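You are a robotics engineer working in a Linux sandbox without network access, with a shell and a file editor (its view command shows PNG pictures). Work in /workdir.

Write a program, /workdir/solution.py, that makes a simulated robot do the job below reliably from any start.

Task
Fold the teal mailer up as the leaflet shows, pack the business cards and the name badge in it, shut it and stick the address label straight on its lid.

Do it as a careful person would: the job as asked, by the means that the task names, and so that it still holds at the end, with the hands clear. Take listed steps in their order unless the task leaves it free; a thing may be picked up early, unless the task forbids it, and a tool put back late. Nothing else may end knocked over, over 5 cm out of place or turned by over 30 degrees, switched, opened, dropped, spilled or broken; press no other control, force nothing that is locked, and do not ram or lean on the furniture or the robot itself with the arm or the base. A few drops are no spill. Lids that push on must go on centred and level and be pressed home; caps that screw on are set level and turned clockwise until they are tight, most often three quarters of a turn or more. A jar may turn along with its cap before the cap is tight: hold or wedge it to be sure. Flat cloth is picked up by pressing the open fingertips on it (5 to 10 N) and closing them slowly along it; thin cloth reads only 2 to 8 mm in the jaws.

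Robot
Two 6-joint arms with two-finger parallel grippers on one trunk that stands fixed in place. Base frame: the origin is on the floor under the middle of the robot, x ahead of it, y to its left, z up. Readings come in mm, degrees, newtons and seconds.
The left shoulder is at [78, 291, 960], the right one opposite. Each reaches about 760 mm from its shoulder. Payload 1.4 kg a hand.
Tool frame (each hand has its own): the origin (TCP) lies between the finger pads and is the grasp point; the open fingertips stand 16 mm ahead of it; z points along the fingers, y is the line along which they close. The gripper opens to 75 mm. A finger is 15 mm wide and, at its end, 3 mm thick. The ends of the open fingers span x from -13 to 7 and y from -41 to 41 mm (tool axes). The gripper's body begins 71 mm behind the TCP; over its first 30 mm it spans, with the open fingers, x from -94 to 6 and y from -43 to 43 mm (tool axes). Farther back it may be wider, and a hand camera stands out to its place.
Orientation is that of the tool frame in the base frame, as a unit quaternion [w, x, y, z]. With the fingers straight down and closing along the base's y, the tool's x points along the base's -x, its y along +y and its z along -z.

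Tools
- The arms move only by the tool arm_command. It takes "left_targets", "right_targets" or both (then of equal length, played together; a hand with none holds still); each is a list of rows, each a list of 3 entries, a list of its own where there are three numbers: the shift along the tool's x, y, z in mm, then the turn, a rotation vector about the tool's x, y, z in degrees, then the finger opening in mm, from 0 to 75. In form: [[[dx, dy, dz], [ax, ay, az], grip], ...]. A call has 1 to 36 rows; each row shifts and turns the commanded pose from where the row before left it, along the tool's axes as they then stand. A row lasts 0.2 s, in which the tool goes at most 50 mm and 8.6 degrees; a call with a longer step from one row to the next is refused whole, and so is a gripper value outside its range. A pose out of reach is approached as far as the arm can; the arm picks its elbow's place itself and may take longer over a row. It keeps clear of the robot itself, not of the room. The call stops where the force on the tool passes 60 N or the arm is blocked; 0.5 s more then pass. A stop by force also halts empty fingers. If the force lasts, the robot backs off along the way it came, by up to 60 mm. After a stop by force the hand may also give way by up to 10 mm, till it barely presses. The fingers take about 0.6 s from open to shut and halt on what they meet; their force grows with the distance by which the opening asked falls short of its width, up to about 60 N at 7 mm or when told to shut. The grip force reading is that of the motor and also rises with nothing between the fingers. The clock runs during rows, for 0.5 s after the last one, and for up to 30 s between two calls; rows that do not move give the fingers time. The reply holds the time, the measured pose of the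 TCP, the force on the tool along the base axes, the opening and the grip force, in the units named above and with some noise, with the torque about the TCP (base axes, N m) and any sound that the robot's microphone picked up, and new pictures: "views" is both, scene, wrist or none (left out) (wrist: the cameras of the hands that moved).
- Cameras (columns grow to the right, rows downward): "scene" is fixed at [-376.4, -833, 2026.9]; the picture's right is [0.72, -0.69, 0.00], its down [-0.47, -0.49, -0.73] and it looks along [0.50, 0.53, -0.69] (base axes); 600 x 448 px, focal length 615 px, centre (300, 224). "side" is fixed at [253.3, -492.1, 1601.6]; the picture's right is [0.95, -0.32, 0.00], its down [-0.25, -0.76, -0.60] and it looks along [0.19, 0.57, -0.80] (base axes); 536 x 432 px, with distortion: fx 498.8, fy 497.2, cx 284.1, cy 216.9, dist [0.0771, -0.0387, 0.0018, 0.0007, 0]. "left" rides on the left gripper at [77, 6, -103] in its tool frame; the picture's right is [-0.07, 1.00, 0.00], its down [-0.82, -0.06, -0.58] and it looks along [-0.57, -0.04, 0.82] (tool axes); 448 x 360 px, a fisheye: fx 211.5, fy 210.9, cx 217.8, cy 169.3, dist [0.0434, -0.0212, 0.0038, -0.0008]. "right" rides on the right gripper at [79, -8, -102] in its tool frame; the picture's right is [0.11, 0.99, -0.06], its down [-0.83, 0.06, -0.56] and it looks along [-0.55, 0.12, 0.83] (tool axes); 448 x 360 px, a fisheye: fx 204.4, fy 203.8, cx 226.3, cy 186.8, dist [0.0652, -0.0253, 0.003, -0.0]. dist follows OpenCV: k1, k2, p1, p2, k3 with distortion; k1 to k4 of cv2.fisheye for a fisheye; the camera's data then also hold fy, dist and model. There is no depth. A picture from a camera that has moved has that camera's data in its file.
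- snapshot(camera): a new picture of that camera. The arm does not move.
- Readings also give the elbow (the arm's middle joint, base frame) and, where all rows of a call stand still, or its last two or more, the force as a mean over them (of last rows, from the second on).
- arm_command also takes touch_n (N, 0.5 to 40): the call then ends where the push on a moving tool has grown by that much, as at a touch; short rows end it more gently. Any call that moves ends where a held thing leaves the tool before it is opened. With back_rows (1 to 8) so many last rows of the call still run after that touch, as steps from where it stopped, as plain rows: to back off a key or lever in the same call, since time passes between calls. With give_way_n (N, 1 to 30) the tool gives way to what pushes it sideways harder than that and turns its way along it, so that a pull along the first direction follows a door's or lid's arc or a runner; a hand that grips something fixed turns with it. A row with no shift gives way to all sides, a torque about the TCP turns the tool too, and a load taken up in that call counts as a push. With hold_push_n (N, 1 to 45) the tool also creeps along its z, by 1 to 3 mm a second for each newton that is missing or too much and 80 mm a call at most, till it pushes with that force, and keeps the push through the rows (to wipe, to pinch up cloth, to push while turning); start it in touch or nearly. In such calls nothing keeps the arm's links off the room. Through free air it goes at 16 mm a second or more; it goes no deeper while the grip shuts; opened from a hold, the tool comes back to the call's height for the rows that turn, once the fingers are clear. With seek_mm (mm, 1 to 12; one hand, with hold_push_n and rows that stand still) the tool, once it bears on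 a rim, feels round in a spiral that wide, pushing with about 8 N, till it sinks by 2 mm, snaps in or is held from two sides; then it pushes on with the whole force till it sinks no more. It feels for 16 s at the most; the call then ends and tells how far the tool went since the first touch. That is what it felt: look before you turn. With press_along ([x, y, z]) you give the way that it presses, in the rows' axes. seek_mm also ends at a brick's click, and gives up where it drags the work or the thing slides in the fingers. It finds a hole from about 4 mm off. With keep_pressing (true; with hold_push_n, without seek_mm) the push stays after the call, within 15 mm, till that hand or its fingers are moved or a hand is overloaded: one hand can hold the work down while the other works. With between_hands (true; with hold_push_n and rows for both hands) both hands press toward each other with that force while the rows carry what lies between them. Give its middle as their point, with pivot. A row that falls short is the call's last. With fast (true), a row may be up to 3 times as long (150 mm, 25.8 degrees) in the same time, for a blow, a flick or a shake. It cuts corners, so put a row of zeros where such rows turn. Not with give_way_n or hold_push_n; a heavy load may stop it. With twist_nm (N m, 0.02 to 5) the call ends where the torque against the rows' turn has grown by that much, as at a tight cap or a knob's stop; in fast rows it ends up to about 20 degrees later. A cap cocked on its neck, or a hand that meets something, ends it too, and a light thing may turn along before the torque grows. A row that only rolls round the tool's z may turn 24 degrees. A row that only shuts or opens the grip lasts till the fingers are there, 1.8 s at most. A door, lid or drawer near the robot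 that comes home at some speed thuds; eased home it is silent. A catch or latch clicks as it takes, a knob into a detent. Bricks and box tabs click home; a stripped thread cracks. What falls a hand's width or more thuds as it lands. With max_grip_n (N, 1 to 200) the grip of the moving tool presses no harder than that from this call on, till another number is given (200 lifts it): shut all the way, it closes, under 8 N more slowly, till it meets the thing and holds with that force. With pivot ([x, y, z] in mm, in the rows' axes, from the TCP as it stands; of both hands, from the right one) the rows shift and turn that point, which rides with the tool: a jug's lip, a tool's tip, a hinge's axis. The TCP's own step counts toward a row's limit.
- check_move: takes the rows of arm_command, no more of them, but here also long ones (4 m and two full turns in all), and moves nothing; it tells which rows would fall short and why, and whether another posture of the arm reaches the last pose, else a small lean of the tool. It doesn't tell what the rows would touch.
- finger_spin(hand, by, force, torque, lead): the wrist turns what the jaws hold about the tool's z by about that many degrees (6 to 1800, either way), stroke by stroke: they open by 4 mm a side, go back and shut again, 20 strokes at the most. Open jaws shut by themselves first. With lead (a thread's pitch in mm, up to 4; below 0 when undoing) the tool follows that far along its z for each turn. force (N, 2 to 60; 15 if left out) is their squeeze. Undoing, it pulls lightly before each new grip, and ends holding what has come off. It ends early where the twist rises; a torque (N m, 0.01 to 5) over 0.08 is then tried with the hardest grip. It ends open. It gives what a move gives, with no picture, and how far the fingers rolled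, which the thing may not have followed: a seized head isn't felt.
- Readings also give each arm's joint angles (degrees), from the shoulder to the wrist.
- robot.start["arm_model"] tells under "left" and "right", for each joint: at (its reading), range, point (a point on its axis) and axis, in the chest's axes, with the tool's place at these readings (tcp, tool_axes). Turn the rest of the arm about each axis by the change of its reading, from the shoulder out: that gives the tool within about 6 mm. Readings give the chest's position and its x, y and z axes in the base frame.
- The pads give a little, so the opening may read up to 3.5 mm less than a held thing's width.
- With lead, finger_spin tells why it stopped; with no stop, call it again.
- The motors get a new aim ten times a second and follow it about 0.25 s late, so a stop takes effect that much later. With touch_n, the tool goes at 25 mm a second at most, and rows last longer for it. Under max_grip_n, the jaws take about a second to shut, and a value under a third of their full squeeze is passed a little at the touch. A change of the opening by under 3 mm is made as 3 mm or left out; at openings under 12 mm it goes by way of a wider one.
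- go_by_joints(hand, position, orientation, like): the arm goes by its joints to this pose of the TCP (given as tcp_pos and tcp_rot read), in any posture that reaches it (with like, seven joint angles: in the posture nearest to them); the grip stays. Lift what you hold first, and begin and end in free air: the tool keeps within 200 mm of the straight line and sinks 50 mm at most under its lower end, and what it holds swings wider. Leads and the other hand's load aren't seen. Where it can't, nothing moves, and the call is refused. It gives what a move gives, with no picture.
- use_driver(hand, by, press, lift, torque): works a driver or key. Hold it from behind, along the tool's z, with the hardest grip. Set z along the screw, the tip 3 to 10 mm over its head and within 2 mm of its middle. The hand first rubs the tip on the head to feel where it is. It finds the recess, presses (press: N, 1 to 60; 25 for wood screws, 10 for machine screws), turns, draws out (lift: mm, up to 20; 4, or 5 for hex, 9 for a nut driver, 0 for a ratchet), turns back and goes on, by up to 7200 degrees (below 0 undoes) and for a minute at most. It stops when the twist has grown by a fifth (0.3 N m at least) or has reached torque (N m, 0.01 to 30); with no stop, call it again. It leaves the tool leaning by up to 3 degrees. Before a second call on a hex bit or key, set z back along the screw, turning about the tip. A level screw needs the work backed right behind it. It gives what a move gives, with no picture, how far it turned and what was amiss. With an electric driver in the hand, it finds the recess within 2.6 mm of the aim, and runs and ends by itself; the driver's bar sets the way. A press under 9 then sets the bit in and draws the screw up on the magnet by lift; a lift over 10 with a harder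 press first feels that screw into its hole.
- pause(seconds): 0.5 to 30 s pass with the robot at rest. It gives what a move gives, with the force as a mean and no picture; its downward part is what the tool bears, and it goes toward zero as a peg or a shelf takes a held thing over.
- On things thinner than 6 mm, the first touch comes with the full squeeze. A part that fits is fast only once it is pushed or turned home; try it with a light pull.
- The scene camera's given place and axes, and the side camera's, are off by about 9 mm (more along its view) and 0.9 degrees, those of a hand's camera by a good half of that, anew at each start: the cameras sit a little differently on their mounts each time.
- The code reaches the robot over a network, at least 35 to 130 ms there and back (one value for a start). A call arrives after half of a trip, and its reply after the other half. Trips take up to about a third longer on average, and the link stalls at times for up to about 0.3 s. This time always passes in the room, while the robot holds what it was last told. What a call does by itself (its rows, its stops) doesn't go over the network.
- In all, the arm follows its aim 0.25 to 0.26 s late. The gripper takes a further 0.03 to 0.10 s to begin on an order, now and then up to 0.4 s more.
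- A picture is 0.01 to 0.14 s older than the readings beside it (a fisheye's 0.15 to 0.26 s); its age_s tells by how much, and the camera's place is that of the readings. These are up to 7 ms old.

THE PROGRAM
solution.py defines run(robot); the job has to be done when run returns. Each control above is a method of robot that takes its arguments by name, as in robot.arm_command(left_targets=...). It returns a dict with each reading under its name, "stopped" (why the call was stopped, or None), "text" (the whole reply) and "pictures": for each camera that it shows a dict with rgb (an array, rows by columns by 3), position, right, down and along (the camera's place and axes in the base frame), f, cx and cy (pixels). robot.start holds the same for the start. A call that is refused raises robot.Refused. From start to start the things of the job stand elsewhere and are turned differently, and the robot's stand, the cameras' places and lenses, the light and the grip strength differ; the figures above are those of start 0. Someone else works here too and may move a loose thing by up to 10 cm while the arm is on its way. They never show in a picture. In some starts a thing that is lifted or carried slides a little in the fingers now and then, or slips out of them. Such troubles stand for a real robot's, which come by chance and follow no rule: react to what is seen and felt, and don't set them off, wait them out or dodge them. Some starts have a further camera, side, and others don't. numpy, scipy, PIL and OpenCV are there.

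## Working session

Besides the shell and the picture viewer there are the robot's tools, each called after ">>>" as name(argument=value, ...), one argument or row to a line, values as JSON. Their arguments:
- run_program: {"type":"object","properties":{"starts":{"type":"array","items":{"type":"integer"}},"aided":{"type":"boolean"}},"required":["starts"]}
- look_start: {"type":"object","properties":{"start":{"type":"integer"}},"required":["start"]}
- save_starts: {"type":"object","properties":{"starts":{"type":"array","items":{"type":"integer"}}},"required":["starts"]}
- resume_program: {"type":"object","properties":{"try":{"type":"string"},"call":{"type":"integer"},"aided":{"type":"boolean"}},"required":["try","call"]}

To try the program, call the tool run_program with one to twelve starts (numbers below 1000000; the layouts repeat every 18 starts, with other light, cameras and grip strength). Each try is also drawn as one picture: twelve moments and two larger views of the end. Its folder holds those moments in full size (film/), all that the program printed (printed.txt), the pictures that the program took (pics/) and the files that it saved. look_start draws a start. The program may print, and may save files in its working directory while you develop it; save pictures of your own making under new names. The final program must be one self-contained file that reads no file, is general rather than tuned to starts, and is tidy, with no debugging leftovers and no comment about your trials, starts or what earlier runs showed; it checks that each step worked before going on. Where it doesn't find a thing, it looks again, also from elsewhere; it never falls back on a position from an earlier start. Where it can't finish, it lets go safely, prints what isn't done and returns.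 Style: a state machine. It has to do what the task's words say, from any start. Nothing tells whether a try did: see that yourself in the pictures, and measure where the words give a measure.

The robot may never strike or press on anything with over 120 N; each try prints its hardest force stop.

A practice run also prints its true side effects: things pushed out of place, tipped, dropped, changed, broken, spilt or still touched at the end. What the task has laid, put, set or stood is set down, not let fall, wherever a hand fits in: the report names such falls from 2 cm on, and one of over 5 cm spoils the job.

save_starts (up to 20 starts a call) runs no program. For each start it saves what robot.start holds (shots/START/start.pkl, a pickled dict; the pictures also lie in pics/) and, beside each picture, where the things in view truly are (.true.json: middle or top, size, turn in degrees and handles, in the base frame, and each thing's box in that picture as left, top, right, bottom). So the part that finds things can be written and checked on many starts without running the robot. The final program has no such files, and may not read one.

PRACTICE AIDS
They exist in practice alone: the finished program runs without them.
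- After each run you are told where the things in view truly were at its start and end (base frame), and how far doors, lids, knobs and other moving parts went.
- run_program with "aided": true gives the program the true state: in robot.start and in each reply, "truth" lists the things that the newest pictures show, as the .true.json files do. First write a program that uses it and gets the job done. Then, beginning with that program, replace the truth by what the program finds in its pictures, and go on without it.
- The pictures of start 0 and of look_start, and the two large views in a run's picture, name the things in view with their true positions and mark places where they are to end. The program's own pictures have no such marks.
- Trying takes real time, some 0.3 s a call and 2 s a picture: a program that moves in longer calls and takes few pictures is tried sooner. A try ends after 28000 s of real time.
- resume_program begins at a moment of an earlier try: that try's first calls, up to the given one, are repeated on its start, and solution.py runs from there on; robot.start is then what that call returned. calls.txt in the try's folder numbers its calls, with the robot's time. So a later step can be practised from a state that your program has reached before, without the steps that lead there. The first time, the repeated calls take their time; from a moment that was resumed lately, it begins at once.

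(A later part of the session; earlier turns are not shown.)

```bash
cd /workdir/s; cat 60_motion.py 70_moves.py
```

```text
# -------------------------------------------------------------------------------------- moving

Way = namedtuple('Way', 'pose grip force speed', defaults=(0.0, (0, 0, 0), 12.0))
Way.__doc__ = """A waypoint: fingertip pose, opening, force to exert, and mm a row on the way there."""
ROW_SHIFT, ROW_TURN, CALL_ROWS = 48.0, 8.3, 36
FULL_SQUEEZE, GENTLE_SQUEEZE = 200, 12


class Arm:
    """One arm: what it was told, what it reads, and how its readings differ from the truth."""

    def __init__(self, hand, reply):
        self.hand = hand
        self.errors = ERROR_MEAN.copy()
        self.white = white_of(reply['pictures'][hand]['rgb'])
        self.squeeze = FULL_SQUEEZE
        self.load = None                        # the thing held, posed in the fingertips' frame
        self.read(reply)
        self.aim = Way(self.pose, WIDE_OPEN)
        self.restart()

    def read(self, reply):
        w, x, y, z = reply[self.hand + '_tcp_rot']
        self.reading = (shift(*reply[self.hand + '_tcp_pos']) @ spin(np.degrees(Rotation.from_quat([x, y, z, w]).as_rotvec()))
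                        @ shift(0, 0, TIP_BEYOND_TCP))
        self.joints = joints_for(self.hand, self.reading)[0]
        self.width = reply[self.hand + '_gripper_width']

    def restart(self):
        """Takes the measured pose as the commanded one, as the robot does after a stop."""
        self.command, self.wanted, self.lead = self.reading, self.joints, np.zeros(6)
        self.aim = Way(self.pose, self.aim.grip)

    @property
    def pose(self):
        return true_tip_pose(self.hand, self.joints, self.errors)

    def joints_to_reach(self, poses):
        """The motor angles at which the fingertips truly are at these poses."""
        joints = joints_for(self.hand, poses)[0]
        for _ in range(3):
            nominal = tip_pose(self.hand, joints) @ inv(true_tip_pose(self.hand, joints, self.errors)) @ poses
            joints = joints_for(self.hand, nominal)[0]
        return joints

    def view(self, picture):
        view = View(picture, self.white)
        view.hand, view.joints, view.reading = self.hand, self.joints, self.reading
        self.correct(view)
        return view

    def correct(self, view):
        view.pose = true_camera_pose(self.hand, view.joints, view.told_pose, self.errors)

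    def spheres(self, joints, grip, upper_arm=False):
        """The spheres that cover the arm and what it holds."""
        centres, radii = body_spheres(self.hand, joints, grip, upper_arm)
        if self.load is None:
            return centres, radii
        return np.concatenate([centres, carry(tip_pose(self.hand, joints), self.load.corners())], -2), np.r_[radii, [10] * 8]

    def commands(self, ways):
        """Poses to command for these row-sized steps, led ahead for friction and for the force."""
        joints = self.joints_to_reach(np.array([way.pose for way in ways]))
        frames = link_frames(self.hand, joints)
        torques = joint_torques(self.hand, frames, place(frames[:, 6]), [way.force for way in ways])
        led = joints + torques / JOINT_STIFFNESS
        for row, wanted in zip(led, joints):
            change = wanted - self.wanted
            self.lead = self.lead + np.clip(np.sign(change) * JOINT_DRAG - self.lead, -np.abs(change), np.abs(change))
            self.wanted = wanted
            row += self.lead
        self.aim = ways[-1]
        return tip_pose(self.hand, np.clip(led, JOINT_LOW + 0.7, JOINT_HIGH - 0.7))

    def row_toward(self, pose, grip):
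        """One row that goes as far toward a commanded pose as a row may, and whether it arrives."""
        tcp = shift(0, 0, -TIP_BEYOND_TCP)
        step = inv(self.command @ tcp) @ pose @ tcp
        offset, rotvec = place(step), rotvec_of(step)
        excess = max(1.0, norm(offset) / ROW_SHIFT, norm(rotvec) / ROW_TURN)
        self.command = self.command @ tcp @ shift(*offset / excess) @ spin(rotvec / excess) @ inv(tcp)
        return [(offset / excess).tolist(), (rotvec / excess).tolist(), float(np.clip(grip, 0, WIDE_OPEN))], excess == 1


def in_rows(starts, plans):
    """Cuts the hands' waypoints into steps of one row each, in step with each other."""
    steps = {hand: [] for hand in plans}
    last = dict(starts)
    for ways in zip(*plans.values()):
        legs = [(last[hand], way) for hand, way in zip(plans, ways)]
        count = 1
        for a, b in legs:
            distance, angle = apart(a.pose, b.pose)
            count = max(count, distance / b.speed, angle / min(7.5, 0.6 * b.speed), norm(np.subtract(a.force, b.force)) / 3)
        fractions = np.linspace(0, 1, int(np.ceil(count - 1e-6)) + 1)[1:]
        for hand, (a, b) in zip(plans, legs):
            steps[hand] += [Way(pose, b.grip, a.force + part * np.subtract(b.force, a.force))
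                            for pose, part in zip(blend(a.pose, b.pose, fractions), fractions)]
            last[hand] = b
    return steps


class Hands:
    """Both arms, moved in true fingertip poses and kept clear of what the bench model holds."""

    def __init__(self, robot, bench):
        self.robot, self.bench = robot, bench
        self.arms = {hand: Arm(hand, robot.start) for hand in HANDS}
        self.random = np.random.default_rng(0)
        self.clicks = 0

    def __getitem__(self, hand):
        return self.arms[hand]

    def take(self, reply):
        for arm in self.arms.values():
            if arm.hand + '_tcp_pos' in reply:
                arm.read(reply)
        self.clicks += str(reply.get('heard', '')).count('click')
        return reply

    def look(self, hand):
        return self[hand].view(self.take(self.robot.snapshot(camera=hand))['pictures'][hand])

    def wait(self, seconds):
        self.take(self.robot.pause(seconds=seconds))

    def play(self, steps):
        """Sends row-sized steps in one call; tells how many of them were done."""
        commands = {hand: self[hand].commands(ways) for hand, ways in steps.items()}
        rows, origins = {hand: [] for hand in steps}, []
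        done = 0
        while done < len(next(iter(steps.values()))) and len(origins) < CALL_ROWS:
            arrived = True
            for hand, ways in steps.items():
                row, there = self[hand].row_toward(commands[hand][done], ways[done].grip)
                rows[hand].append(row)
                arrived &= there
            origins.append(done)
            done += arrived
        reply = self.take(self.robot.arm_command(max_grip_n=min(self[hand].squeeze for hand in rows),
                                                 **{hand + '_targets': rows[hand] for hand in rows}))
        short = [hand for hand in steps if any(key.startswith(hand) and 'reach' in key for key in reply)]
        if not reply['stopped'] and not short:
            return done
        for hand in steps if reply['stopped'] else short:
            self[hand].restart()
        if 'left the tool' not in str(reply['stopped']):
            raise Setback(reply['stopped'] or 'a pose was out of reach')
        row = [int(word) for word in reply['stopped'].split() if word.isdigit()] + [1]
        return origins[min(row[0], len(origins)) - 1] + 1

    def together(self, plans):
        """Moves the hands through their waypoints, of which each has equally many."""
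        steps = in_rows({hand: self[hand].aim for hand in plans}, plans)
        while any(steps.values()):
            done = self.play({hand: ways[:CALL_ROWS] for hand, ways in steps.items()})
            steps = {hand: ways[done:] for hand, ways in steps.items()}

    def follow(self, hand, ways):
        self.together({hand: ways})

    def settle(self, hand, tolerance=1.5):
        """Leads the command on, in free air, till the hand has really arrived."""
        arm = self[hand]
        for _ in range(2):
            if apart(arm.pose, arm.aim.pose)[0] < tolerance:
                return
            arm.lead = np.clip(arm.lead + 0.8 * (arm.wanted - arm.joints), -1.5, 1.5)
            self.follow(hand, [arm.aim])

    def grip(self, hand, opening):
        """Opens or shuts the fingers and gives them time."""
        self.follow(hand, [self[hand].aim._replace(grip=opening)] * 3)

    def clearance(self, hand, joints, grip):
        """The least gap between an arm at these angles and anything else."""
        other = self[OTHER[hand]]
        spheres = self[hand].spheres(joints, grip)
        return np.minimum(self.bench.clearance(*spheres),
                          sphere_gap(spheres, other.spheres(joints_for(other.hand, other.pose)[0], other.width, True)))

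    def route(self, hand, goal, grip, margin):
        """A clear way through joint space to a pose, as a list of joint angles, or None."""
        ends = np.array([self[hand].aim.pose, goal])
        count = 260
        vias = blend(*ends, np.clip(self.random.uniform(-0.3, 1.3, count), 0, 1))
        vias[:, :3, 3] += (self.random.normal([-20, -30 * SIDE[hand], 70], 70, (count, 3))
                           * self.random.uniform(0.2, 1.6, (count, 1)))
        backed = [pose for d in (25, 60, 110) for end in ends for pose in (shift(0, 0, d) @ end, end @ shift(0, 0, -d))]
        nodes, reach = joints_for(hand, np.concatenate([ends, backed, vias]))
        gaps = self.clearance(hand, nodes, grip)

        def is_clear(joints):
            away = norm(place(tip_pose(hand, joints))[:, None] - place(ends), axis=-1)
            return self.clearance(hand, joints, grip) > np.minimum((gaps[:2] - 3 + 0.2 * away).min(1), margin)

        nodes = nodes[(is_clear(nodes) & (reach > 7)) | (np.arange(len(nodes)) < 2)]
        tips = place(tip_pose(hand, nodes))
        lengths = norm(tips[:, None] - tips, axis=-1) + 2 * np.abs(nodes[:, None] - nodes).max(-1)
        costs, checked = lengths + 60, set()
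        for _ in range(500):
            total, before = csgraph.dijkstra(costs, indices=0, return_predecessors=True)
            if np.isinf(total[1]):
                break
            chain = [1]
            while chain[0]:
                chain.insert(0, before[chain[0]])
            for a, b in zip(chain, chain[1:]):
                if (a, b) not in checked and not is_clear(np.linspace(nodes[a], nodes[b], int(lengths[a, b] / 14) + 3)).all():
                    costs[a, b] = costs[b, a] = np.inf
                    costs[:, [node for node in (a, b) if node > 1]] += 12
                    break
                checked.add((a, b))
            else:
                return nodes[chain]
        return None

    def go(self, hand, pose, grip=None, speed=36.0):
        """Takes a hand through free air to a pose."""
        grip = self[hand].aim.grip if grip is None else grip
        if joints_for(hand, pose)[1] < -3:
            raise Setback('a pose is out of reach')
        for margin in (22, 12, 6):
            route = self.route(hand, pose, grip, margin)
            if route is not None:
                break
        else:
            raise Setback('there is no clear way')
        poses = tip_pose(hand, np.vstack([np.linspace(a, b, 120) for a, b in zip(route, route[1:])]))
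        steps = inv(poses[:-1]) @ poses[1:]
        effort = np.r_[0, np.cumsum(np.maximum(norm(place(steps), axis=1) / speed, norm(rotvec_of(steps), axis=1) / 7.2))]
        paces = np.r_[0.35, 0.7, np.ones(int(effort[-1])), 0.6, 0.3, 0.1]
        marks = np.searchsorted(effort, np.cumsum(paces)[:-1] / paces.sum() * effort[-1])
        self.follow(hand, [Way(step, grip, speed=ROW_SHIFT) for step in list(poses[marks]) + [pose]])


# ------------------------------------------------------------------- moves in the mailer's frame

Step = namedtuple('Step', 'hand ways routed width rest folds', defaults=(False, None, 0, {}))
Step.__doc__ = """Part of a script. routed: the first waypoint is reached on a planned way. width: the
opening that has to be read after it. rest: seconds to wait then. folds: the creases' new angles."""
ONE_WALL, SLANTED_WALL, DOUBLE_WALL = (0.4, 5.0), (0.4, 9.0), (3.0, 8.0)
SPRING = 0.58           # the part of a bend that stays in a crease
SET_TIME = 12           # how long a crease is held overbent


def tip(x, y, z, along, camera=(0, -1, 0)):
    """A fingertip pose, by its place, the way the fingers point and the side the camera is on."""
    return shift(x, y, z) @ facing(along, camera)


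def down(newtons):
    return 0, 0, -newtons


def leaning(hand, x, y, z, lean):
    """A pose with the jaws closing along y and the hand leaning out to its own side."""
    return tip(x, y, z, (-SIDE[hand] * lean, 0, -1), (SIDE[hand], 0, 0))


def hold_down(hand, x, y, opening):
    """Steps that press the card to the bench, and that leave it."""
    high, low, on = (leaning(hand, SIDE[hand] * x, y, z, 0.8) for z in (70, 9, 1))
    return ([Step(hand, [Way(high, opening), Way(low, opening, speed=20), Way(on, opening), Way(on, opening, down(11))], True)],
            [Step(hand, [Way(on, opening), Way(high, opening, speed=20)])])


def pinch(hand, pose, opening=34, distance=60):
    return [Step(hand, [Way(pose @ shift(0, 0, -distance), opening), Way(pose, opening)] + [Way(pose)] * 4, True, ONE_WALL)]


def unpinch(hand, pose, opening=26, distance=60):
    return [Step(hand, [Way(pose)] + [Way(pose, opening)] * 3 + [Way(pose @ shift(0, 0, -distance), opening, speed=18)])]


def on_front_wall(hand, angle):
    return shift(0, -HALF_DEPTH, 0) @ turn(X, 90 - angle) @ leaning(hand, SIDE[hand] * 52, 0, 32, 0.75)


def carry_script(hand, mailer, move):
    """Takes the mailer by its front wall and sets it down so much farther on."""
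    hold, raised = on_front_wall(hand, mailer['front']), shift(0, 0, 5)
    return pinch(hand, hold) + [Step(hand, [Way(raised @ hold), Way(raised @ move @ hold)], width=ONE_WALL)] + unpinch(hand, move @ hold)


def first_fold_script(hand, mailer, tilt, peak=122):
    """The tilted jaws shut on the front wall's edge, which stands it up, and then twist it on."""
    depth = min(25, (WIDE_OPEN * sin(tilt) - 8) / cos(tilt))

    def at(angle, opening=0.0, out=0.0, back=0.0):
        edge = place(shift(SIDE[hand] * 48, -HALF_DEPTH - out, 0) @ turn(X, -angle) @ shift(0, -WALL, 0))
        pose = shift(*edge) @ turn(X, min(tilt, 90 - angle)) @ leaning(hand, 0, opening / 2, back - depth, 0.45)
        return Way(pose, opening, speed=12 if out else 4 if opening else 7)

    start, rest = np.clip(mailer['front'], 0, 80 - tilt), SPRING * (peak - 8)
    angles = np.linspace(start, 90 - tilt, 7)
    wide = min(depth / np.tan(np.radians(start + tilt)) + 20, WIDE_OPEN)
    shut = [at(angle, depth / np.tan(np.radians(angle + tilt))) for angle in np.repeat(angles, 3)]
    return [Step(hand, [at(start, wide, 11, depth + 20), at(start, wide, 11), at(start, wide - 8, 1)] + shut + shut[-1:], True, SLANTED_WALL),
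            Step(hand, [at(angle) for angle in np.linspace(90 - tilt, peak, 7)], width=SLANTED_WALL, rest=SET_TIME),
            Step(hand, [at(angle) for angle in np.linspace(peak, rest, 5)], folds={'front': rest})] + unpinch(hand, at(rest).pose)


def front_script(hand, mailer, peak, rest):
    """A fingertip bends the front wall over, while the other hand holds the blank."""
    def at(angle, above=0.0):
        point = shift(SIDE[hand] * 20, -HALF_DEPTH, above) @ turn(X, -angle) @ shift(0, -40, -3)
        return Way(tip(*place(point), (-SIDE[hand] * 0.45, 0.3, -1), (SIDE[hand], 0, 0)), speed=10)

    hold, leave = hold_down(OTHER[hand], 58, -2, 0)
    start = mailer['front'] - 32
    return hold + [Step(hand, [at(start, 55)] + [at(a) for a in np.linspace(start, peak, 10)], True, rest=SET_TIME),
                   Step(hand, [at(a) for a in np.linspace(peak, rest - 30, 5)] + [at(rest - 30, 50)], folds={'front': rest})] + leave


def under_flap(hand, angle, x=60, above=0.0):
    radius, s, ahead = 188, SIDE[hand], np.interp(angle, (60, 90), (0.45, 0.1))
    return tip(s * x, HALF_DEPTH + radius * cos(angle) + 8 * sin(angle), radius * sin(angle) - 20 * max(cos(angle), 0) + above,
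               (-s * 0.7, ahead, -0.6), (-s * ahead, -0.7, 0))


def lift_lid_script(hand, mailer):
    """One hand tips the blank up by its front wall, so that the other gets under the flap and raises it."""
    other, s = OTHER[hand], SIDE[hand]
    wall = on_front_wall(other, mailer['front'])
    tipped = shift(-s * 220, 0, 3) @ turn(Y, -s * 7.5) @ shift(s * 220, 0, 0) @ wall
    hold, leave = hold_down(other, 55, -5, 40)
    return (pinch(other, wall)
            + [Step(hand, [Way(under_flap(hand, 8, 122, 70))], True),
               Step(hand, [Way(under_flap(hand, 8, 122))]),
               Step(other, [Way(tipped, speed=9)], width=ONE_WALL),
               Step(hand, [Way(under_flap(hand, 8))]),
               Step(other, [Way(wall, speed=9)])]
            + unpinch(other, wall) + hold
            + [Step(hand, [Way(under_flap(hand, a), speed=16) for a in range(16, 89, 12)], rest=6),
               Step(hand, [Way(under_flap(hand, a), speed=20) for a in (70, 50, 30)] + [Way(under_flap(hand, 30, 125))], folds={'back': 40})]
            + leave)


def back_script(hand, mailer, peak, rest):
    """Bends the back wall over, with the lid as a lever."""
    hold, leave = hold_down(OTHER[hand], 192, 5, 60)
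    start = max(mailer['back'] - 8, 9)
    return hold + [Step(hand, [Way(under_flap(hand, start, 135)), Way(under_flap(hand, start))]
                        + [Way(under_flap(hand, a), speed=20) for a in np.linspace(start, peak, 12)], True, rest=SET_TIME + 8),
                   Step(hand, [Way(under_flap(hand, a), speed=20) for a in np.linspace(peak, rest - 20, 8)]
                        + [Way(under_flap(hand, rest - 20, 135), speed=20)], folds={'back': rest})] + leave


def ear_steps(hand, end, start, peak):
    """A fingertip sweeps an ear round its crease, low down where the card is stiffest."""
    s, k = SIDE[hand], {'front': -1, 'back': 1}[end]

    def at(angle, out=0.0, above=0.0):
        if end == 'front':
            along = -s * 0.8, np.interp(angle, (60, 132), (0.75, 0.35)), -1
        else:
            along = -s * np.interp(angle, (100, 130), (0.9, 0.45)), np.interp(angle, (30, 62, 100, 130), (0.1, 0.6, 0.8, 1.1)), -1
        radius = np.interp(angle, (100, 132), (38, 42))
        return Way(tip(s * (98.4 + radius * cos(angle) + out), k * (HALF_DEPTH - radius * sin(angle)), 12 + above, along), speed=10)

    first = start - 36
    return [Step(hand, [at(first, 60, 22), at(first, 35)] + [at(a) for a in np.linspace(first, peak, 8)], True, rest=SET_TIME),
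            Step(hand, [at(a) for a in np.linspace(peak, 55, 4)] + [at(55, 60, 22)], folds={f'{hand} {end} ear': 90})]


def ears_script(hand, mailer, peaks):
    other = OTHER[hand]
    wall, upright = on_front_wall(other, mailer['front']), on_front_wall(other, 88)
    steps = pinch(other, wall) + [Step(other, [Way(upright, force=down(5))])]
    for end, peak in peaks.items():
        steps += ear_steps(hand, end, mailer[f'{hand} {end} ear'], peak)
    return steps + unpinch(other, wall)


def astride_side(hand, x, z, lean):
    """A pose with the jaws closing across a side wall, leaning out by so many degrees."""
    return tip(SIDE[hand] * x, 0, z, (-SIDE[hand] * sin(lean), 0.4, -cos(lean)))


def side_script(hand, mailer):
    """Gets under a side panel, stands it up and rolls its inner half down over the ears."""
    other, s = OTHER[hand], SIDE[hand]
    wall, upright = on_front_wall(other, mailer['front']), on_front_wall(other, 89)

    def under(angle, radius=95.0):
        return Way(astride_side(hand, 103 + radius * cos(angle), radius * sin(angle), np.interp(angle, (40, 75), (63, 50))))

    def fork(lean, opening, z):
        return [Way(astride_side(hand, 102 - opening / 2 * cos(lean), z + opening / 2 * sin(lean), lean), opening, speed=8)] * 3

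    steps, start = pinch(other, wall), 40
    if mailer[f'{hand} outer'] < 35:
        edge, roll = (HALF_WIDTH, 19) if mailer[f'{other} outer'] > 45 else (220, 13)
        rolled = shift(-s * edge, 0, 0) @ turn(Y, -s * roll) @ shift(s * edge, 0, 0)
        steps += [Step(hand, [Way(astride_side(hand, 246, 64, 63))], True),
                  Step(other, [Way(upright), Way(rolled @ upright, speed=7)], width=ONE_WALL),
                  Step(hand, [under(start)])]
    else:
        start = mailer[f'{hand} outer'] - 20
        steps += [Step(hand, [under(start, 150), under(start)], True)]
    return steps + [
        Step(other, [Way(upright, speed=6), Way(upright, force=down(5))], width=ONE_WALL),
        Step(hand, [under(a) for a in np.linspace(start, 90, 5)] + fork(50, 50, 45) + fork(25, 50, 45) + fork(5, 48, 40)
             + fork(0, 38, 26) + fork(-2, 25, 22), folds={f'{hand} outer': 90, f'{hand} top': 87, f'{hand} inner': 93})
    ] + unpinch(other, upright) + [Step(other, [Way(leaning(other, -s * 170, -60, 120, 0.75), 26, speed=24)])]


def rock_steps(hand):
    """Squeezes the doubled side wall and rocks it under a push, so that its tabs find their slots."""
    return [Step(hand, [Way(astride_side(hand, 98, 23, lean), 0, down(push), 8) for _ in range(3)])
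            for lean, push in ((0, 2), (-8, 9), (-15, 13), (-20, 15), (-3, 3))]


def leave_side(hand):
    return [Step(hand, [Way(astride_side(hand, 98, 24, -2), opening) for opening in (0, 12, 12, 12, 30, 30)]
                 + [Way(shift(0, -28, 0) @ astride_side(hand, 98, 90, 0), 30, speed=18)])]


def on_lid(hand, x, beyond, lean, lid=-3.0, twist=0.0):
    """A pinch on the raised lid, so far beyond the flap's crease."""
    crease = shift(SIDE[hand] * x, HALF_DEPTH + 1, WALL) @ turn(X, lid) @ shift(0, 0, LID_DEPTH)
    return crease @ turn(X, twist) @ leaning(hand, 0, 0, beyond, lean)


def wing_script(hand, mailer, peak):
    """One hand steadies the lid while the other's fingertip sweeps a wing round."""
    other, s = OTHER[hand], SIDE[hand]
    lid = mailer['back'] + mailer['lid'] - 90

    def at(angle, radius=36.0):
        heading = 17 + 0.4 * max(0, angle - 40)
        return Way(tip(s * (LID_HALF_WIDTH + radius * cos(angle)), 61 - radius * sin(angle), 120,
                       (-s * cos(heading), sin(heading), -0.4)), speed=10)

    first = mailer[f'{hand} wing'] - 45
    clear, hold = on_lid(other, 120, 36, 1.2, lid), on_lid(other, 55, -14, 1.2, lid)
    return [Step(other, [Way(clear, 45), Way(hold, 45)] + [Way(hold)] * 4 + [Way(on_lid(other, 55, -14, 1.2), force=down(3))], True, ONE_WALL),
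            Step(hand, [Way(shift(s * 55, 0, 0) @ at(first, 42).pose), at(first, 42)] + [at(a) for a in np.linspace(first + 20, peak, 9)],
                 True, rest=SET_TIME),
            Step(hand, [at(150), at(120, 42), at(85, 50), at(60, 90)], folds={f'{hand} wing': 97}),
            Step(other, [Way(hold)] + [Way(hold, 45)] * 3 + [Way(clear, 45, speed=18)])]


def flap_script(hand, mailer, peak):
    """Pinches the tuck flap and twists it forward."""
    def at(twist, lid=mailer['back'] + mailer['lid'] - 90):
        return on_lid(hand, 15, 16, 1.0, lid, twist)

    start, rest = mailer['flap'], 0.57 * peak
    bend = [Way(at(twist, np.interp(twist, (0, 60, 110), (-3, -12, -24))), 0, down(3), 8) for twist in np.linspace(start, peak, 5)]
    return (pinch(hand, at(start), 45, 85) + [Step(hand, bend, width=ONE_WALL, rest=SET_TIME, folds={'flap': rest})]
            + unpinch(hand, at(rest), 20, 75))


def shut_script(hand, mailer):
    """One finger behind the lid and one on the flap steer both down, the flap inside the front wall."""
    hinge = shift(0, HALF_DEPTH, WALL)

    def by_flap(lid, flap, tilt, opening, above=0.0):
        near = place(hinge @ turn(X, lid) @ shift(0, 0, LID_DEPTH) @ turn(X, flap) @ shift(0, 2, 38))
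        return Way(shift(*near + above * UP) @ turn(X, tilt) @ leaning(hand, 0, opening / 2, 0, 0.3), opening, speed=7)

    def by_lid(lid, push=0.0, above=0.0):
        far = place(hinge @ turn(X, lid) @ shift(0, 2, LID_DEPTH - 37))
        return Way(shift(*far + above * UP) @ leaning(hand, 0, -28, 0, 0.3), 56, down(push), 7 + above / 6)

    flap = mailer['flap']
    stages = ((2, 112, 5, 42), (20, 115, 15, 38), (45, 115, 25, 39), (58, 115, 30, 41), (70, 115, 32, 44))
    return [Step(hand, [by_flap(0, flap, 8, 46, 35), by_flap(0, flap, 5, 46)] + [by_flap(*stage) for stage in stages], True),
            Step(hand, [by_lid(75), by_lid(92), by_lid(92, 6), by_lid(92), by_lid(92, above=70)],
                 folds={'lid': 88, 'flap': 92, 'left wing': 92, 'right wing': 92})]


def press_steps(hand, x, y, push, z=WALL + 2):
    high, on = (leaning(hand, x, y, z + above, 0.6) for above in (40, 0))
    return [Step(hand, [Way(high), Way(on), Way(on, force=down(push)), Way(on), Way(high, speed=20)], True)]
```

```bash
cd /workdir/s; cat 74_worker.py 80_job.py
```

```text
# ------------------------------------------------------------------------------ playing scripts

LEANS = np.array([0, -6, 6, -12, 12, -18, 18, -24, 24.0])      # about the line on which the jaws close
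NO_LEAN = LEANS[:1]
TIP_SPHERES = np.r_[0:4, 10:14]


def key_ways(script, hand):
    """Poses and openings that stand for all of a hand's waypoints."""
    ways = [way for step in script if step.hand == hand for way in step.ways]
    marks = np.array([(way.pose[:3] * [70, 70, 70, 1]).ravel() for way in ways])
    chosen = [0]
    while (gaps := norm(marks[:, None] - marks[chosen], axis=-1).min(1)).max() > 22:
        chosen.append(gaps.argmax())
    return np.array([ways[k].pose for k in chosen]), np.array([ways[k].grip for k in chosen])


class Worker:
    """Judges where a script can be played, and plays it."""

    def __init__(self, hands):
        self.hands, self.bench = hands, hands.bench

    def strains(self, hand, poses, grips, ignoring):
        """For each pose: 0 if it is well in reach and clear of everything, else the more the worse."""
        joints, margin = joints_for(hand, poses)
        centres, radii = body_spheres(hand, joints, grips)
        gaps = (self.bench.distance(centres, ignoring) - radii).min(-1)
        above = np.delete(self.bench.above_top(centres) - radii, TIP_SPHERES, -1).min(-1)
        return 4 * np.maximum(6 - margin, 0) + 3 * np.maximum(12 - gaps, 0) + 3 * np.maximum(2 - above, 0)

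    def judge(self, script, frames, ignoring, leans=LEANS):
        """For each frame, the strain of a script played there, and each hand's best lean."""
        total, best = 0, {}
        for hand in {step.hand for step in script}:
            poses, grips = key_ways(script, hand)
            strains = np.array([self.strains(hand, frames[..., None, :, :] @ poses @ turn(Y, lean), grips, ignoring).max(-1)
                                + 0.3 * abs(lean) for lean in leans])
            total, best[hand] = total + strains.min(0), leans[strains.argmin(0)]
        return total, best

    def sweeps(self, script, frame, leans):
        """For each hand, the spheres (x, y, z, radius) that cover its arm's way through a script."""
        spheres = {}
        for hand, lean in leans.items():
            poses, grips = key_ways(script, hand)
            centres, radii = body_spheres(hand, joints_for(hand, frame @ poses @ turn(Y, lean))[0], grips)
            spheres[hand] = np.c_[centres.reshape(-1, 3), np.tile(radii, len(poses))]
        return spheres

    def withdraw(self, hand):
        """Lets go of the mailer, if the hand is at it, and draws the fingers out the way they point."""
        arm = self.hands[hand]
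        arm.squeeze = FULL_SQUEEZE
        if self.bench.clearance(*arm.spheres(arm.joints, arm.width)) > 20:
            return
        here, opening = arm.pose, min(arm.width + 22, WIDE_OPEN) if arm.width > arm.aim.grip + 0.3 else arm.width
        poses = shift(*(60 * unit(UP * np.c_[[0.3, 0.8, 2, 6]] - here[:3, 2])).T) @ here
        strains = self.strains(hand, poses, opening, (MAILER,) + ITEMS)
        self.hands.follow(hand, [Way(here, arm.aim.grip)] + [Way(here, opening)] * 3 + [Way(poses[strains.argmin()], opening)])

    def play(self, script, frame, leans=None):
        for step in script:
            lean = turn(Y, leans[step.hand] if leans else 0)
            ways = [way._replace(pose=frame @ way.pose @ lean, force=frame[:3, :3] @ way.force) for way in step.ways]
            if step.routed:
                self.hands.go(step.hand, ways[0].pose, ways[0].grip)
                self.hands.settle(step.hand)
                ways = ways[1:]
            self.hands.follow(step.hand, ways)
            if step.width and not step.width[0] < self.hands[step.hand].width < step.width[1]:
                raise Setback(f'the {step.hand} hand does not hold what it should')
            if step.rest:
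                self.hands.wait(step.rest)
            self.bench.mailer = self.bench.mailer.folded(step.folds)


# ---------------------------------------------------------------------------- the state machine

SITES = np.array(list(itertools.product(np.arange(335, 486, 15.0), np.arange(-240, 241, 24.0), np.arange(-114, -65, 8.0))))
OVERHANG = 28           # of the front wall over the bench's edge, for the first fold
LABEL_SEAT = shift(15, 0, WALL + CARD)
PATIENCE = 12           # setbacks that one state may have


class Job:
    """Each state is a method that does a part of the job, or sees it done, and names the next state."""

    def __init__(self, robot):
        self.bench = Bench()
        self.hands = Hands(robot, self.bench)
        self.eyes, self.worker = Eyes(self.hands), Worker(self.hands)
        self.slider = Slider(self.worker)
        self.state, self.visits, self.shaken = 'survey', Counter(), False
        self.peaks, self.locked, self.packed = {}, set(), set()

    @property
    def mailer(self):
        return self.bench.mailer

    def run(self):
        while self.state != 'done':
            self.visits[self.state] += 1
            if self.visits[self.state] > PATIENCE:
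                print(f'Not finished: stopped at the step "{self.state}".')
                break
            self.advance()

    def advance(self):
        try:
            if self.shaken:
                self.recover()
            self.state = getattr(self, self.state)()
        except Setback as setback:
            print(f'{self.state}: {setback}')
            self.shaken = True

    def recover(self):
        """Frees the hands after a setback and looks at the mailer anew."""
        self.free_hands()
        if self.mailer:
            self.eyes.watch(PANEL)
        self.shaken = False

    def free_hands(self):
        right = self.hands[RIGHT]
        if right.load and abs(right.width - right.load.size[Y]) > 6:
            self.eyes.note(right.load._replace(pose=shift(*place(right.pose)[:2], self.bench.height + right.load.size[Z])))
            right.load = None
        for hand in sorted(HANDS, key=lambda hand: -place(self.hands[hand].pose)[Z]):
            if self.hands[hand].load is None:
                self.worker.withdraw(hand)

    # ---- choosing where to work

    def loose_items(self):
        return [self.bench.things[name] for name in ITEMS if name not in self.packed]

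    def site_costs(self, sites):
        """How poor these places are for the mailer as it is, whatever is to be done there."""
        points = carry(sites, self.mailer.moved(np.eye(4)).edges()[0][::5])
        gaps = self.bench.distance(points, (MAILER,) + ITEMS).min(1)
        crowding = sum(distance_to_block(points, *item.block()).min(1) < 15 for item in self.loose_items())
        return 3 * np.maximum(15 - gaps, 0) + 8 * crowding

    def best_site(self, scripts, sites, fits_here):
        """The best pose for the mailer (None: where it is) and the best of the scripts to play there."""
        x, y = place(sites)[:, X], place(sites)[:, Y]
        costs = self.site_costs(sites)
        liking = 0.06 * np.abs(x - 395) + 0.025 * np.abs(y) + 0.12 * np.abs(yaw_of(sites) + 90 - 0.6 * atan(y, x))
        few = np.argsort(costs + liking)[:90:2]
        sites, costs = sites[few], costs[few] + 6 + 0.5 * liking[few]
        if fits_here:
            sites, costs = np.concatenate([sites, self.mailer.pose[None]]), np.r_[costs, 0]
        totals = np.array([costs + self.worker.judge(script, sites, (MAILER,) + ITEMS)[0] + 2 * rank for rank, script in enumerate(scripts)])
        choice, site = np.unravel_index(totals.argmin(), totals.shape)
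        LOG('site', choice, place(sites[site]), yaw_of(sites[site]), totals.min(), totals[:, -1] if fits_here else '')
        return None if fits_here and site == len(sites) - 1 else sites[site], choice

    def work_on_mailer(self, scripts, later=()):
        """Takes the mailer to where one of the scripts can be played, makes room, and gives the script and the leans."""
        def supported(poses):
            floor = carry(poses, [(x, -HALF_DEPTH, 0) for x in (-HALF_WIDTH, HALF_WIDTH)])
            return self.bench.inset(floor).min(-1)

        sites = shift(SITES[:, 0], SITES[:, 1], place(self.mailer.pose)[Z]) @ turn(Z, SITES[:, 2])
        site, choice = self.best_site([script + list(later) for script in scripts], sites[supported(sites) > 10], supported(self.mailer.pose) > 0)
        if site is not None:
            self.carry_mailer(site)
        return self.perform(scripts[choice], later)

    def perform(self, script, later=(), path=None):
        """Makes room for a script and for the mailer's path, and plays the script; gives the hands' leans."""
        frame = self.mailer.pose
        leans = self.worker.judge(script + list(later), frame, (MAILER,) + ITEMS)[1]
        sweeps = self.worker.sweeps(script, frame, leans)
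        self.make_room(np.vstack(list(sweeps.values()) + ([] if path is None else [self.swept_by(path)])))
        for hand, spheres in sweeps.items():
            other = self.hands[OTHER[hand]]
            if sphere_gap((spheres[:, :3], spheres[:, 3]), other.spheres(other.joints, other.width, True)) < 25:
                self.eyes.park(other.hand)
        LOG('leans', leans)
        self.worker.play(script, frame, leans)
        return leans

    def swept_by(self, path):
        points = carry(path, self.mailer.moved(np.eye(4)).edges()[0][::4]).reshape(-1, 3)
        return np.c_[points, np.full(len(points), 4)]

    def carry_mailer(self, site):
        here = self.mailer.pose
        scripts = [carry_script(hand, self.mailer, inv(here) @ site) for hand in HANDS]
        script = min(scripts, key=lambda script: self.worker.judge(script, here, (MAILER,) + ITEMS)[0])
        self.perform(script, path=blend(here, site, np.linspace(0, 1, 8)))
        self.bench.mailer = self.mailer.moved(site)
        self.eyes.watch()

    def make_room(self, spheres):
        """Sets aside the items that lie in the way of these spheres (x, y, z, radius)."""
        for item in self.loose_items():
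            if (distance_to_block(spheres[:, :3], *item.block()) - spheres[:, 3]).min() < 10:
                self.set_aside(item.name, spheres)

    # ---- handling the items

    def easiest(self, options, frame, ignoring, limit=20):
        """Of (cost, script, ...) tuples, the one with the least cost and strain, or None."""
        costs = [option[0] + self.worker.judge(option[1], frame, ignoring, NO_LEAN)[0] for option in options]
        LOG('easiest', np.argmin(costs), min(costs), options[np.argmin(costs)][0])
        return options[np.argmin(costs)] if min(costs) < limit else None

    def pick_up(self, item, tilts):
        """Picks an item up, if a grip with one of these tilts is in reach; tells the grip or None."""
        options = [(rank, pick_script(RIGHT, item, on_item(item, half_turn, tilt)), half_turn, tilt)
                   for rank, tilt in enumerate(tilts) for half_turn in (0, 180)]
        flat = (MAILER,) if self.mailer['front'] < 20 else ()
        best = self.easiest(options, item.pose, (item.name,) + flat)
        if best is None:
            return None
        _, script, half_turn, tilt = best
        self.worker.play(script[:1], item.pose)
        self.eyes.confirm(item.name, RIGHT)
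        self.hands[RIGHT].squeeze = GENTLE_SQUEEZE
        self.worker.play(script[1:], item.pose)
        hold = on_item(item, 0, tilt)
        self.hands[RIGHT].load = item._replace(pose=inv(hold) @ turn(Z, half_turn))
        del self.bench.things[item.name]
        return hold

    def put_down(self, hold, seat, depth, slack):
        item = self.hands[RIGHT].load
        self.worker.play(put_script(RIGHT, item, hold, depth, slack), seat)
        self.hands[RIGHT].load, self.hands[RIGHT].squeeze = None, FULL_SQUEEZE
        self.eyes.note(item._replace(pose=seat @ hold @ item.pose))

    def rake(self, item):
        out = place(item.pose) - SHOULDER[RIGHT]
        options = [(abs(aside) / 5 + tilt / 10, rake_script(RIGHT, item, atan(out[Y], out[X]) - yaw_of(item.pose) + aside, tilt, roll))
                   for aside in (0, -15, 15) for tilt in range(20, 61, 4) for roll in (0, 90, -90)]
        best = self.easiest(options, item.pose, (item.name,), 60)
        if best is None:
            raise Setback(f'the {item.name} cannot be reached')
        self.worker.play(best[1], item.pose)
        self.eyes.note(item._replace(pose=shift(*-90 * unit(out * [1, 1, 0])) @ item.pose))

    def set_aside(self, name, spheres):
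        """Lays an item where it is easy to pick up and clear of these spheres."""
        self.eyes.park(LEFT)
        for _ in range(4):
            item = self.eyes.find(name, RIGHT)
            hold = self.pick_up(item, (20, 30, 10, 0, 38, -10, 45))
            if hold is not None:
                break
            self.rake(item)
        else:
            raise Setback(f'the {name} cannot be picked up')
        spots = level_points(np.arange(260, 640, 15.0), np.arange(-620, 60, 15.0), self.bench.height + item.size[Z]).reshape(-1, 3)
        out = (spots - SHOULDER[RIGHT]) * [1, 1, 0]
        seats = shift(*spots.T) @ turn(Z, atan(out[:, Y], out[:, X]))
        corners = carry(seats, item._replace(pose=np.eye(4)).corners()[1::2])
        low = spheres[spheres[:, Z] - spheres[:, 3] < self.bench.height + 40]
        room = np.min([self.bench.distance(corners).min(1), self.bench.distance(spots) - 25, self.bench.inset(corners).min(1) + 15,
                       [(distance_to_block(low[:, :3], seat, item.size / 2) - low[:, 3]).min() for seat in seats]], 0)
        costs = (0.03 * np.maximum(55 - room, 0) ** 2 + 0.04 * np.abs(norm(out, axis=1) - 430) + 0.01 * spots[:, Y]
                 + self.worker.judge(put_script(RIGHT, item, hold, 45, 16), seats, (), NO_LEAN)[0])
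        LOG('aside', name, spots[costs.argmin()], costs.min(), room[costs.argmin()])
        self.put_down(hold, seats[costs.argmin()], 45, 16)

    def next_peak(self, crease, usual, wanted, most):
        """How far to overbend a crease: as usual at first, then by what the last bend fell short."""
        if crease in self.peaks and self.mailer[crease] > wanted - 30:
            usual = max(usual, self.peaks[crease] + (wanted - self.mailer[crease]) / SPRING)
        self.peaks[crease] = min(usual, most)
        return self.peaks[crease]

    # ---- the states

    def survey(self):
        self.eyes.survey()
        return 'lay_out_blank'

    def lay_out_blank(self):
        """Slides the blank till its front wall juts out over the bench's edge, and makes the first fold."""
        def overhangs(poses):
            return -self.bench.inset(carry(poses, [(x, -HALF_DEPTH - WALL, 0) for x in (-55, 55)]))

        if self.mailer['front'] > 50:
            return 'lift_lid'
        facing_edge = turn(Z, yaw_of(self.bench.corner) - 90)
        sites = shift(400, np.arange(-260, 261, 10.0), place(self.mailer.pose)[Z]) @ facing_edge
        sites = sites @ shift(0, overhangs(sites).mean(1) - OVERHANG, 0)
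        scripts = [first_fold_script(hand, self.mailer, tilt) for tilt in (30, 24, 18) for hand in HANDS]
        here = overhangs(self.mailer.pose)
        site, choice = self.best_site(scripts, sites, self.mailer['front'] > 20 or (here.min() > 18 and here.max() < 55))
        if site is None:
            self.perform(scripts[choice])
            self.peaks['front'] = 125
            self.eyes.watch(['front'])
        else:
            path = self.slider.path(site)
            self.make_room(self.swept_by(path) + [0, 0, 0, 10])
            self.slider.slide(path)
            self.eyes.watch()
        return 'lay_out_blank'

    def lift_lid(self):
        if self.mailer['back'] > 16:
            return 'fold_back'
        self.work_on_mailer([lift_lid_script(hand, self.mailer) for hand in (RIGHT, LEFT)])
        self.eyes.watch(['back', 'front'])
        return 'lift_lid'

    def fold_back(self):
        if self.mailer['back'] > 83 or (self.mailer['back'] > 75 and self.peaks.get('back') == 174):
            return 'fold_front'
        peak = self.next_peak('back', 157, 87, 174)
        self.work_on_mailer([back_script(hand, self.mailer, peak, 86) for hand in (RIGHT, LEFT)])
        self.eyes.watch(['back', 'front'])
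        return 'fold_back'

    def fold_front(self):
        if self.mailer['front'] > 83 or (self.mailer['front'] > 75 and self.peaks['front'] == 168):
            return 'fold_ears'
        peak = self.next_peak('front', 135, 87, 168)
        self.work_on_mailer([front_script(hand, self.mailer, peak, 87) for hand in HANDS])
        self.eyes.watch(['front'])
        return 'fold_front'

    def fold_ears(self):
        for hand in HANDS:
            peaks = {end: self.next_peak(f'{hand} {end} ear', usual, 93, 162) for end, usual in (('back', 152), ('front', 134))
                     if hand not in self.locked and self.mailer[f'{hand} {end} ear'] < 84}
            if peaks:
                self.work_on_mailer([ears_script(hand, self.mailer, peaks)])
                self.eyes.watch([f'{hand} back ear', f'{hand} front ear'])
                return 'fold_ears'
        return 'fold_sides'

    def fold_sides(self):
        for hand in (RIGHT, LEFT):
            if hand not in self.locked:
                clicks = self.hands.clicks
                leans = self.work_on_mailer([side_script(hand, self.mailer)], rock_steps(hand))
                for _ in range(4):
                    for step in rock_steps(hand):
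                        if self.hands.clicks < clicks + 2:
                            self.worker.play([step], self.mailer.pose, leans)
                self.worker.play(leave_side(hand), self.mailer.pose, leans)
                self.eyes.watch([f'{hand} {part}' for part in ('outer', 'top', 'inner')])
                if self.hands.clicks > clicks:
                    self.locked.add(hand)
                return 'fold_sides'
        return 'pack'

    def pack(self):
        for name, tilts in ((CARDS, (20, 28, 12, 35)), (BADGE, (38, 34, 42))):
            if name not in self.packed:
                item = self.bench.things[name]
                seat = seat_in_mailer(item, self.bench.things)
                self.eyes.park(LEFT)
                hold = self.pick_up(self.eyes.find(name, RIGHT), tilts)
                if hold is None:
                    self.set_aside(name, self.swept_by(self.mailer.pose[None]))
                    return 'pack'
                self.eyes.watch(hands=[LEFT])
                self.eyes.park(LEFT)
                self.put_down(hold, self.mailer.pose @ seat, 78, 8)
                self.packed.add(name)
                self.eyes.watch()
                return 'pack'
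        return 'fold_wings'

    def fold_wings(self):
        for hand in HANDS:
            if self.mailer[f'{hand} wing'] < 92:
                self.work_on_mailer([wing_script(hand, self.mailer, self.next_peak(f'{hand} wing', 174, 98, 195))])
                self.eyes.watch([f'{hand} wing'])
                return 'fold_wings'
        return 'fold_flap'

    def fold_flap(self):
        if self.mailer['flap'] > 45:
            return 'shut'
        self.work_on_mailer([flap_script(hand, self.mailer, 110) for hand in HANDS])
        self.eyes.watch(['flap'])
        return 'fold_flap'

    def shut(self):
        if self.mailer['lid'] > 70:
            return 'stick_label'
        self.eyes.park(LEFT)
        self.work_on_mailer([shut_script(RIGHT, self.mailer)])
        self.eyes.watch(['lid'])
        self.worker.play(press_steps(RIGHT, 0, -38, 6), self.mailer.pose)
        self.eyes.watch(['lid'])
        return 'shut'

    def stick_label(self):
        self.eyes.park(RIGHT)
        label = self.eyes.find(LABEL, LEFT)
        options = []
        for swing, side in itertools.product(range(-75, 76, 15), (1, -1)):
            seats = self.mailer.pose @ LABEL_SEAT @ turn(Z, np.array([90, -90]))
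            strains = self.worker.judge(sum(lay_script(LEFT, swing, side), []), seats, (MAILER,) + ITEMS, NO_LEAN)[0]
            options += [(strains.min() + 0.25 * abs(swing) + 0.4 * (pitch - 30), peel_script(LEFT, swing, pitch, side),
                         swing, side, (90, -90)[strains.argmin()], pitch) for pitch in range(30, 56, 5)]
        _, peel, swing, side, yaw, pitch = self.easiest(options, label.pose, (LABEL,), np.inf)
        LOG('label', swing, side, yaw, pitch)
        self.worker.play(peel, label.pose)
        self.hands[LEFT].load = label._replace(pose=inv(on_label(-27, 0, swing, 0, side)))
        del self.bench.things[LABEL]
        seat = self.mailer.pose @ LABEL_SEAT @ turn(Z, yaw)
        hover, lay, leave = lay_script(LEFT, swing, side)
        self.worker.play(hover + lay, seat)
        self.hands[LEFT].load = None
        high, on = (leaning(RIGHT, *place(LABEL_SEAT @ turn(Z, yaw) @ shift(16, 0, z)), 0.9) for z in (35, 1))
        self.worker.play([Step(RIGHT, [Way(high), Way(on), Way(on, force=down(6))], True)], self.mailer.pose)
        self.worker.play(leave, seat)
        self.worker.play([Step(RIGHT, [Way(on), Way(high)])], self.mailer.pose)
        self.eyes.park(LEFT)
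        for x, y in ((-5, 0), (-28, -16), (-28, 16), (28, 16), (28, -16)):
            self.worker.play(press_steps(RIGHT, *place(LABEL_SEAT @ turn(Z, yaw) @ shift(x, y, 0))[:2], 5), self.mailer.pose)
        self.eyes.watch()
        return 'done'


def run(robot):
    Job(robot).run()
```

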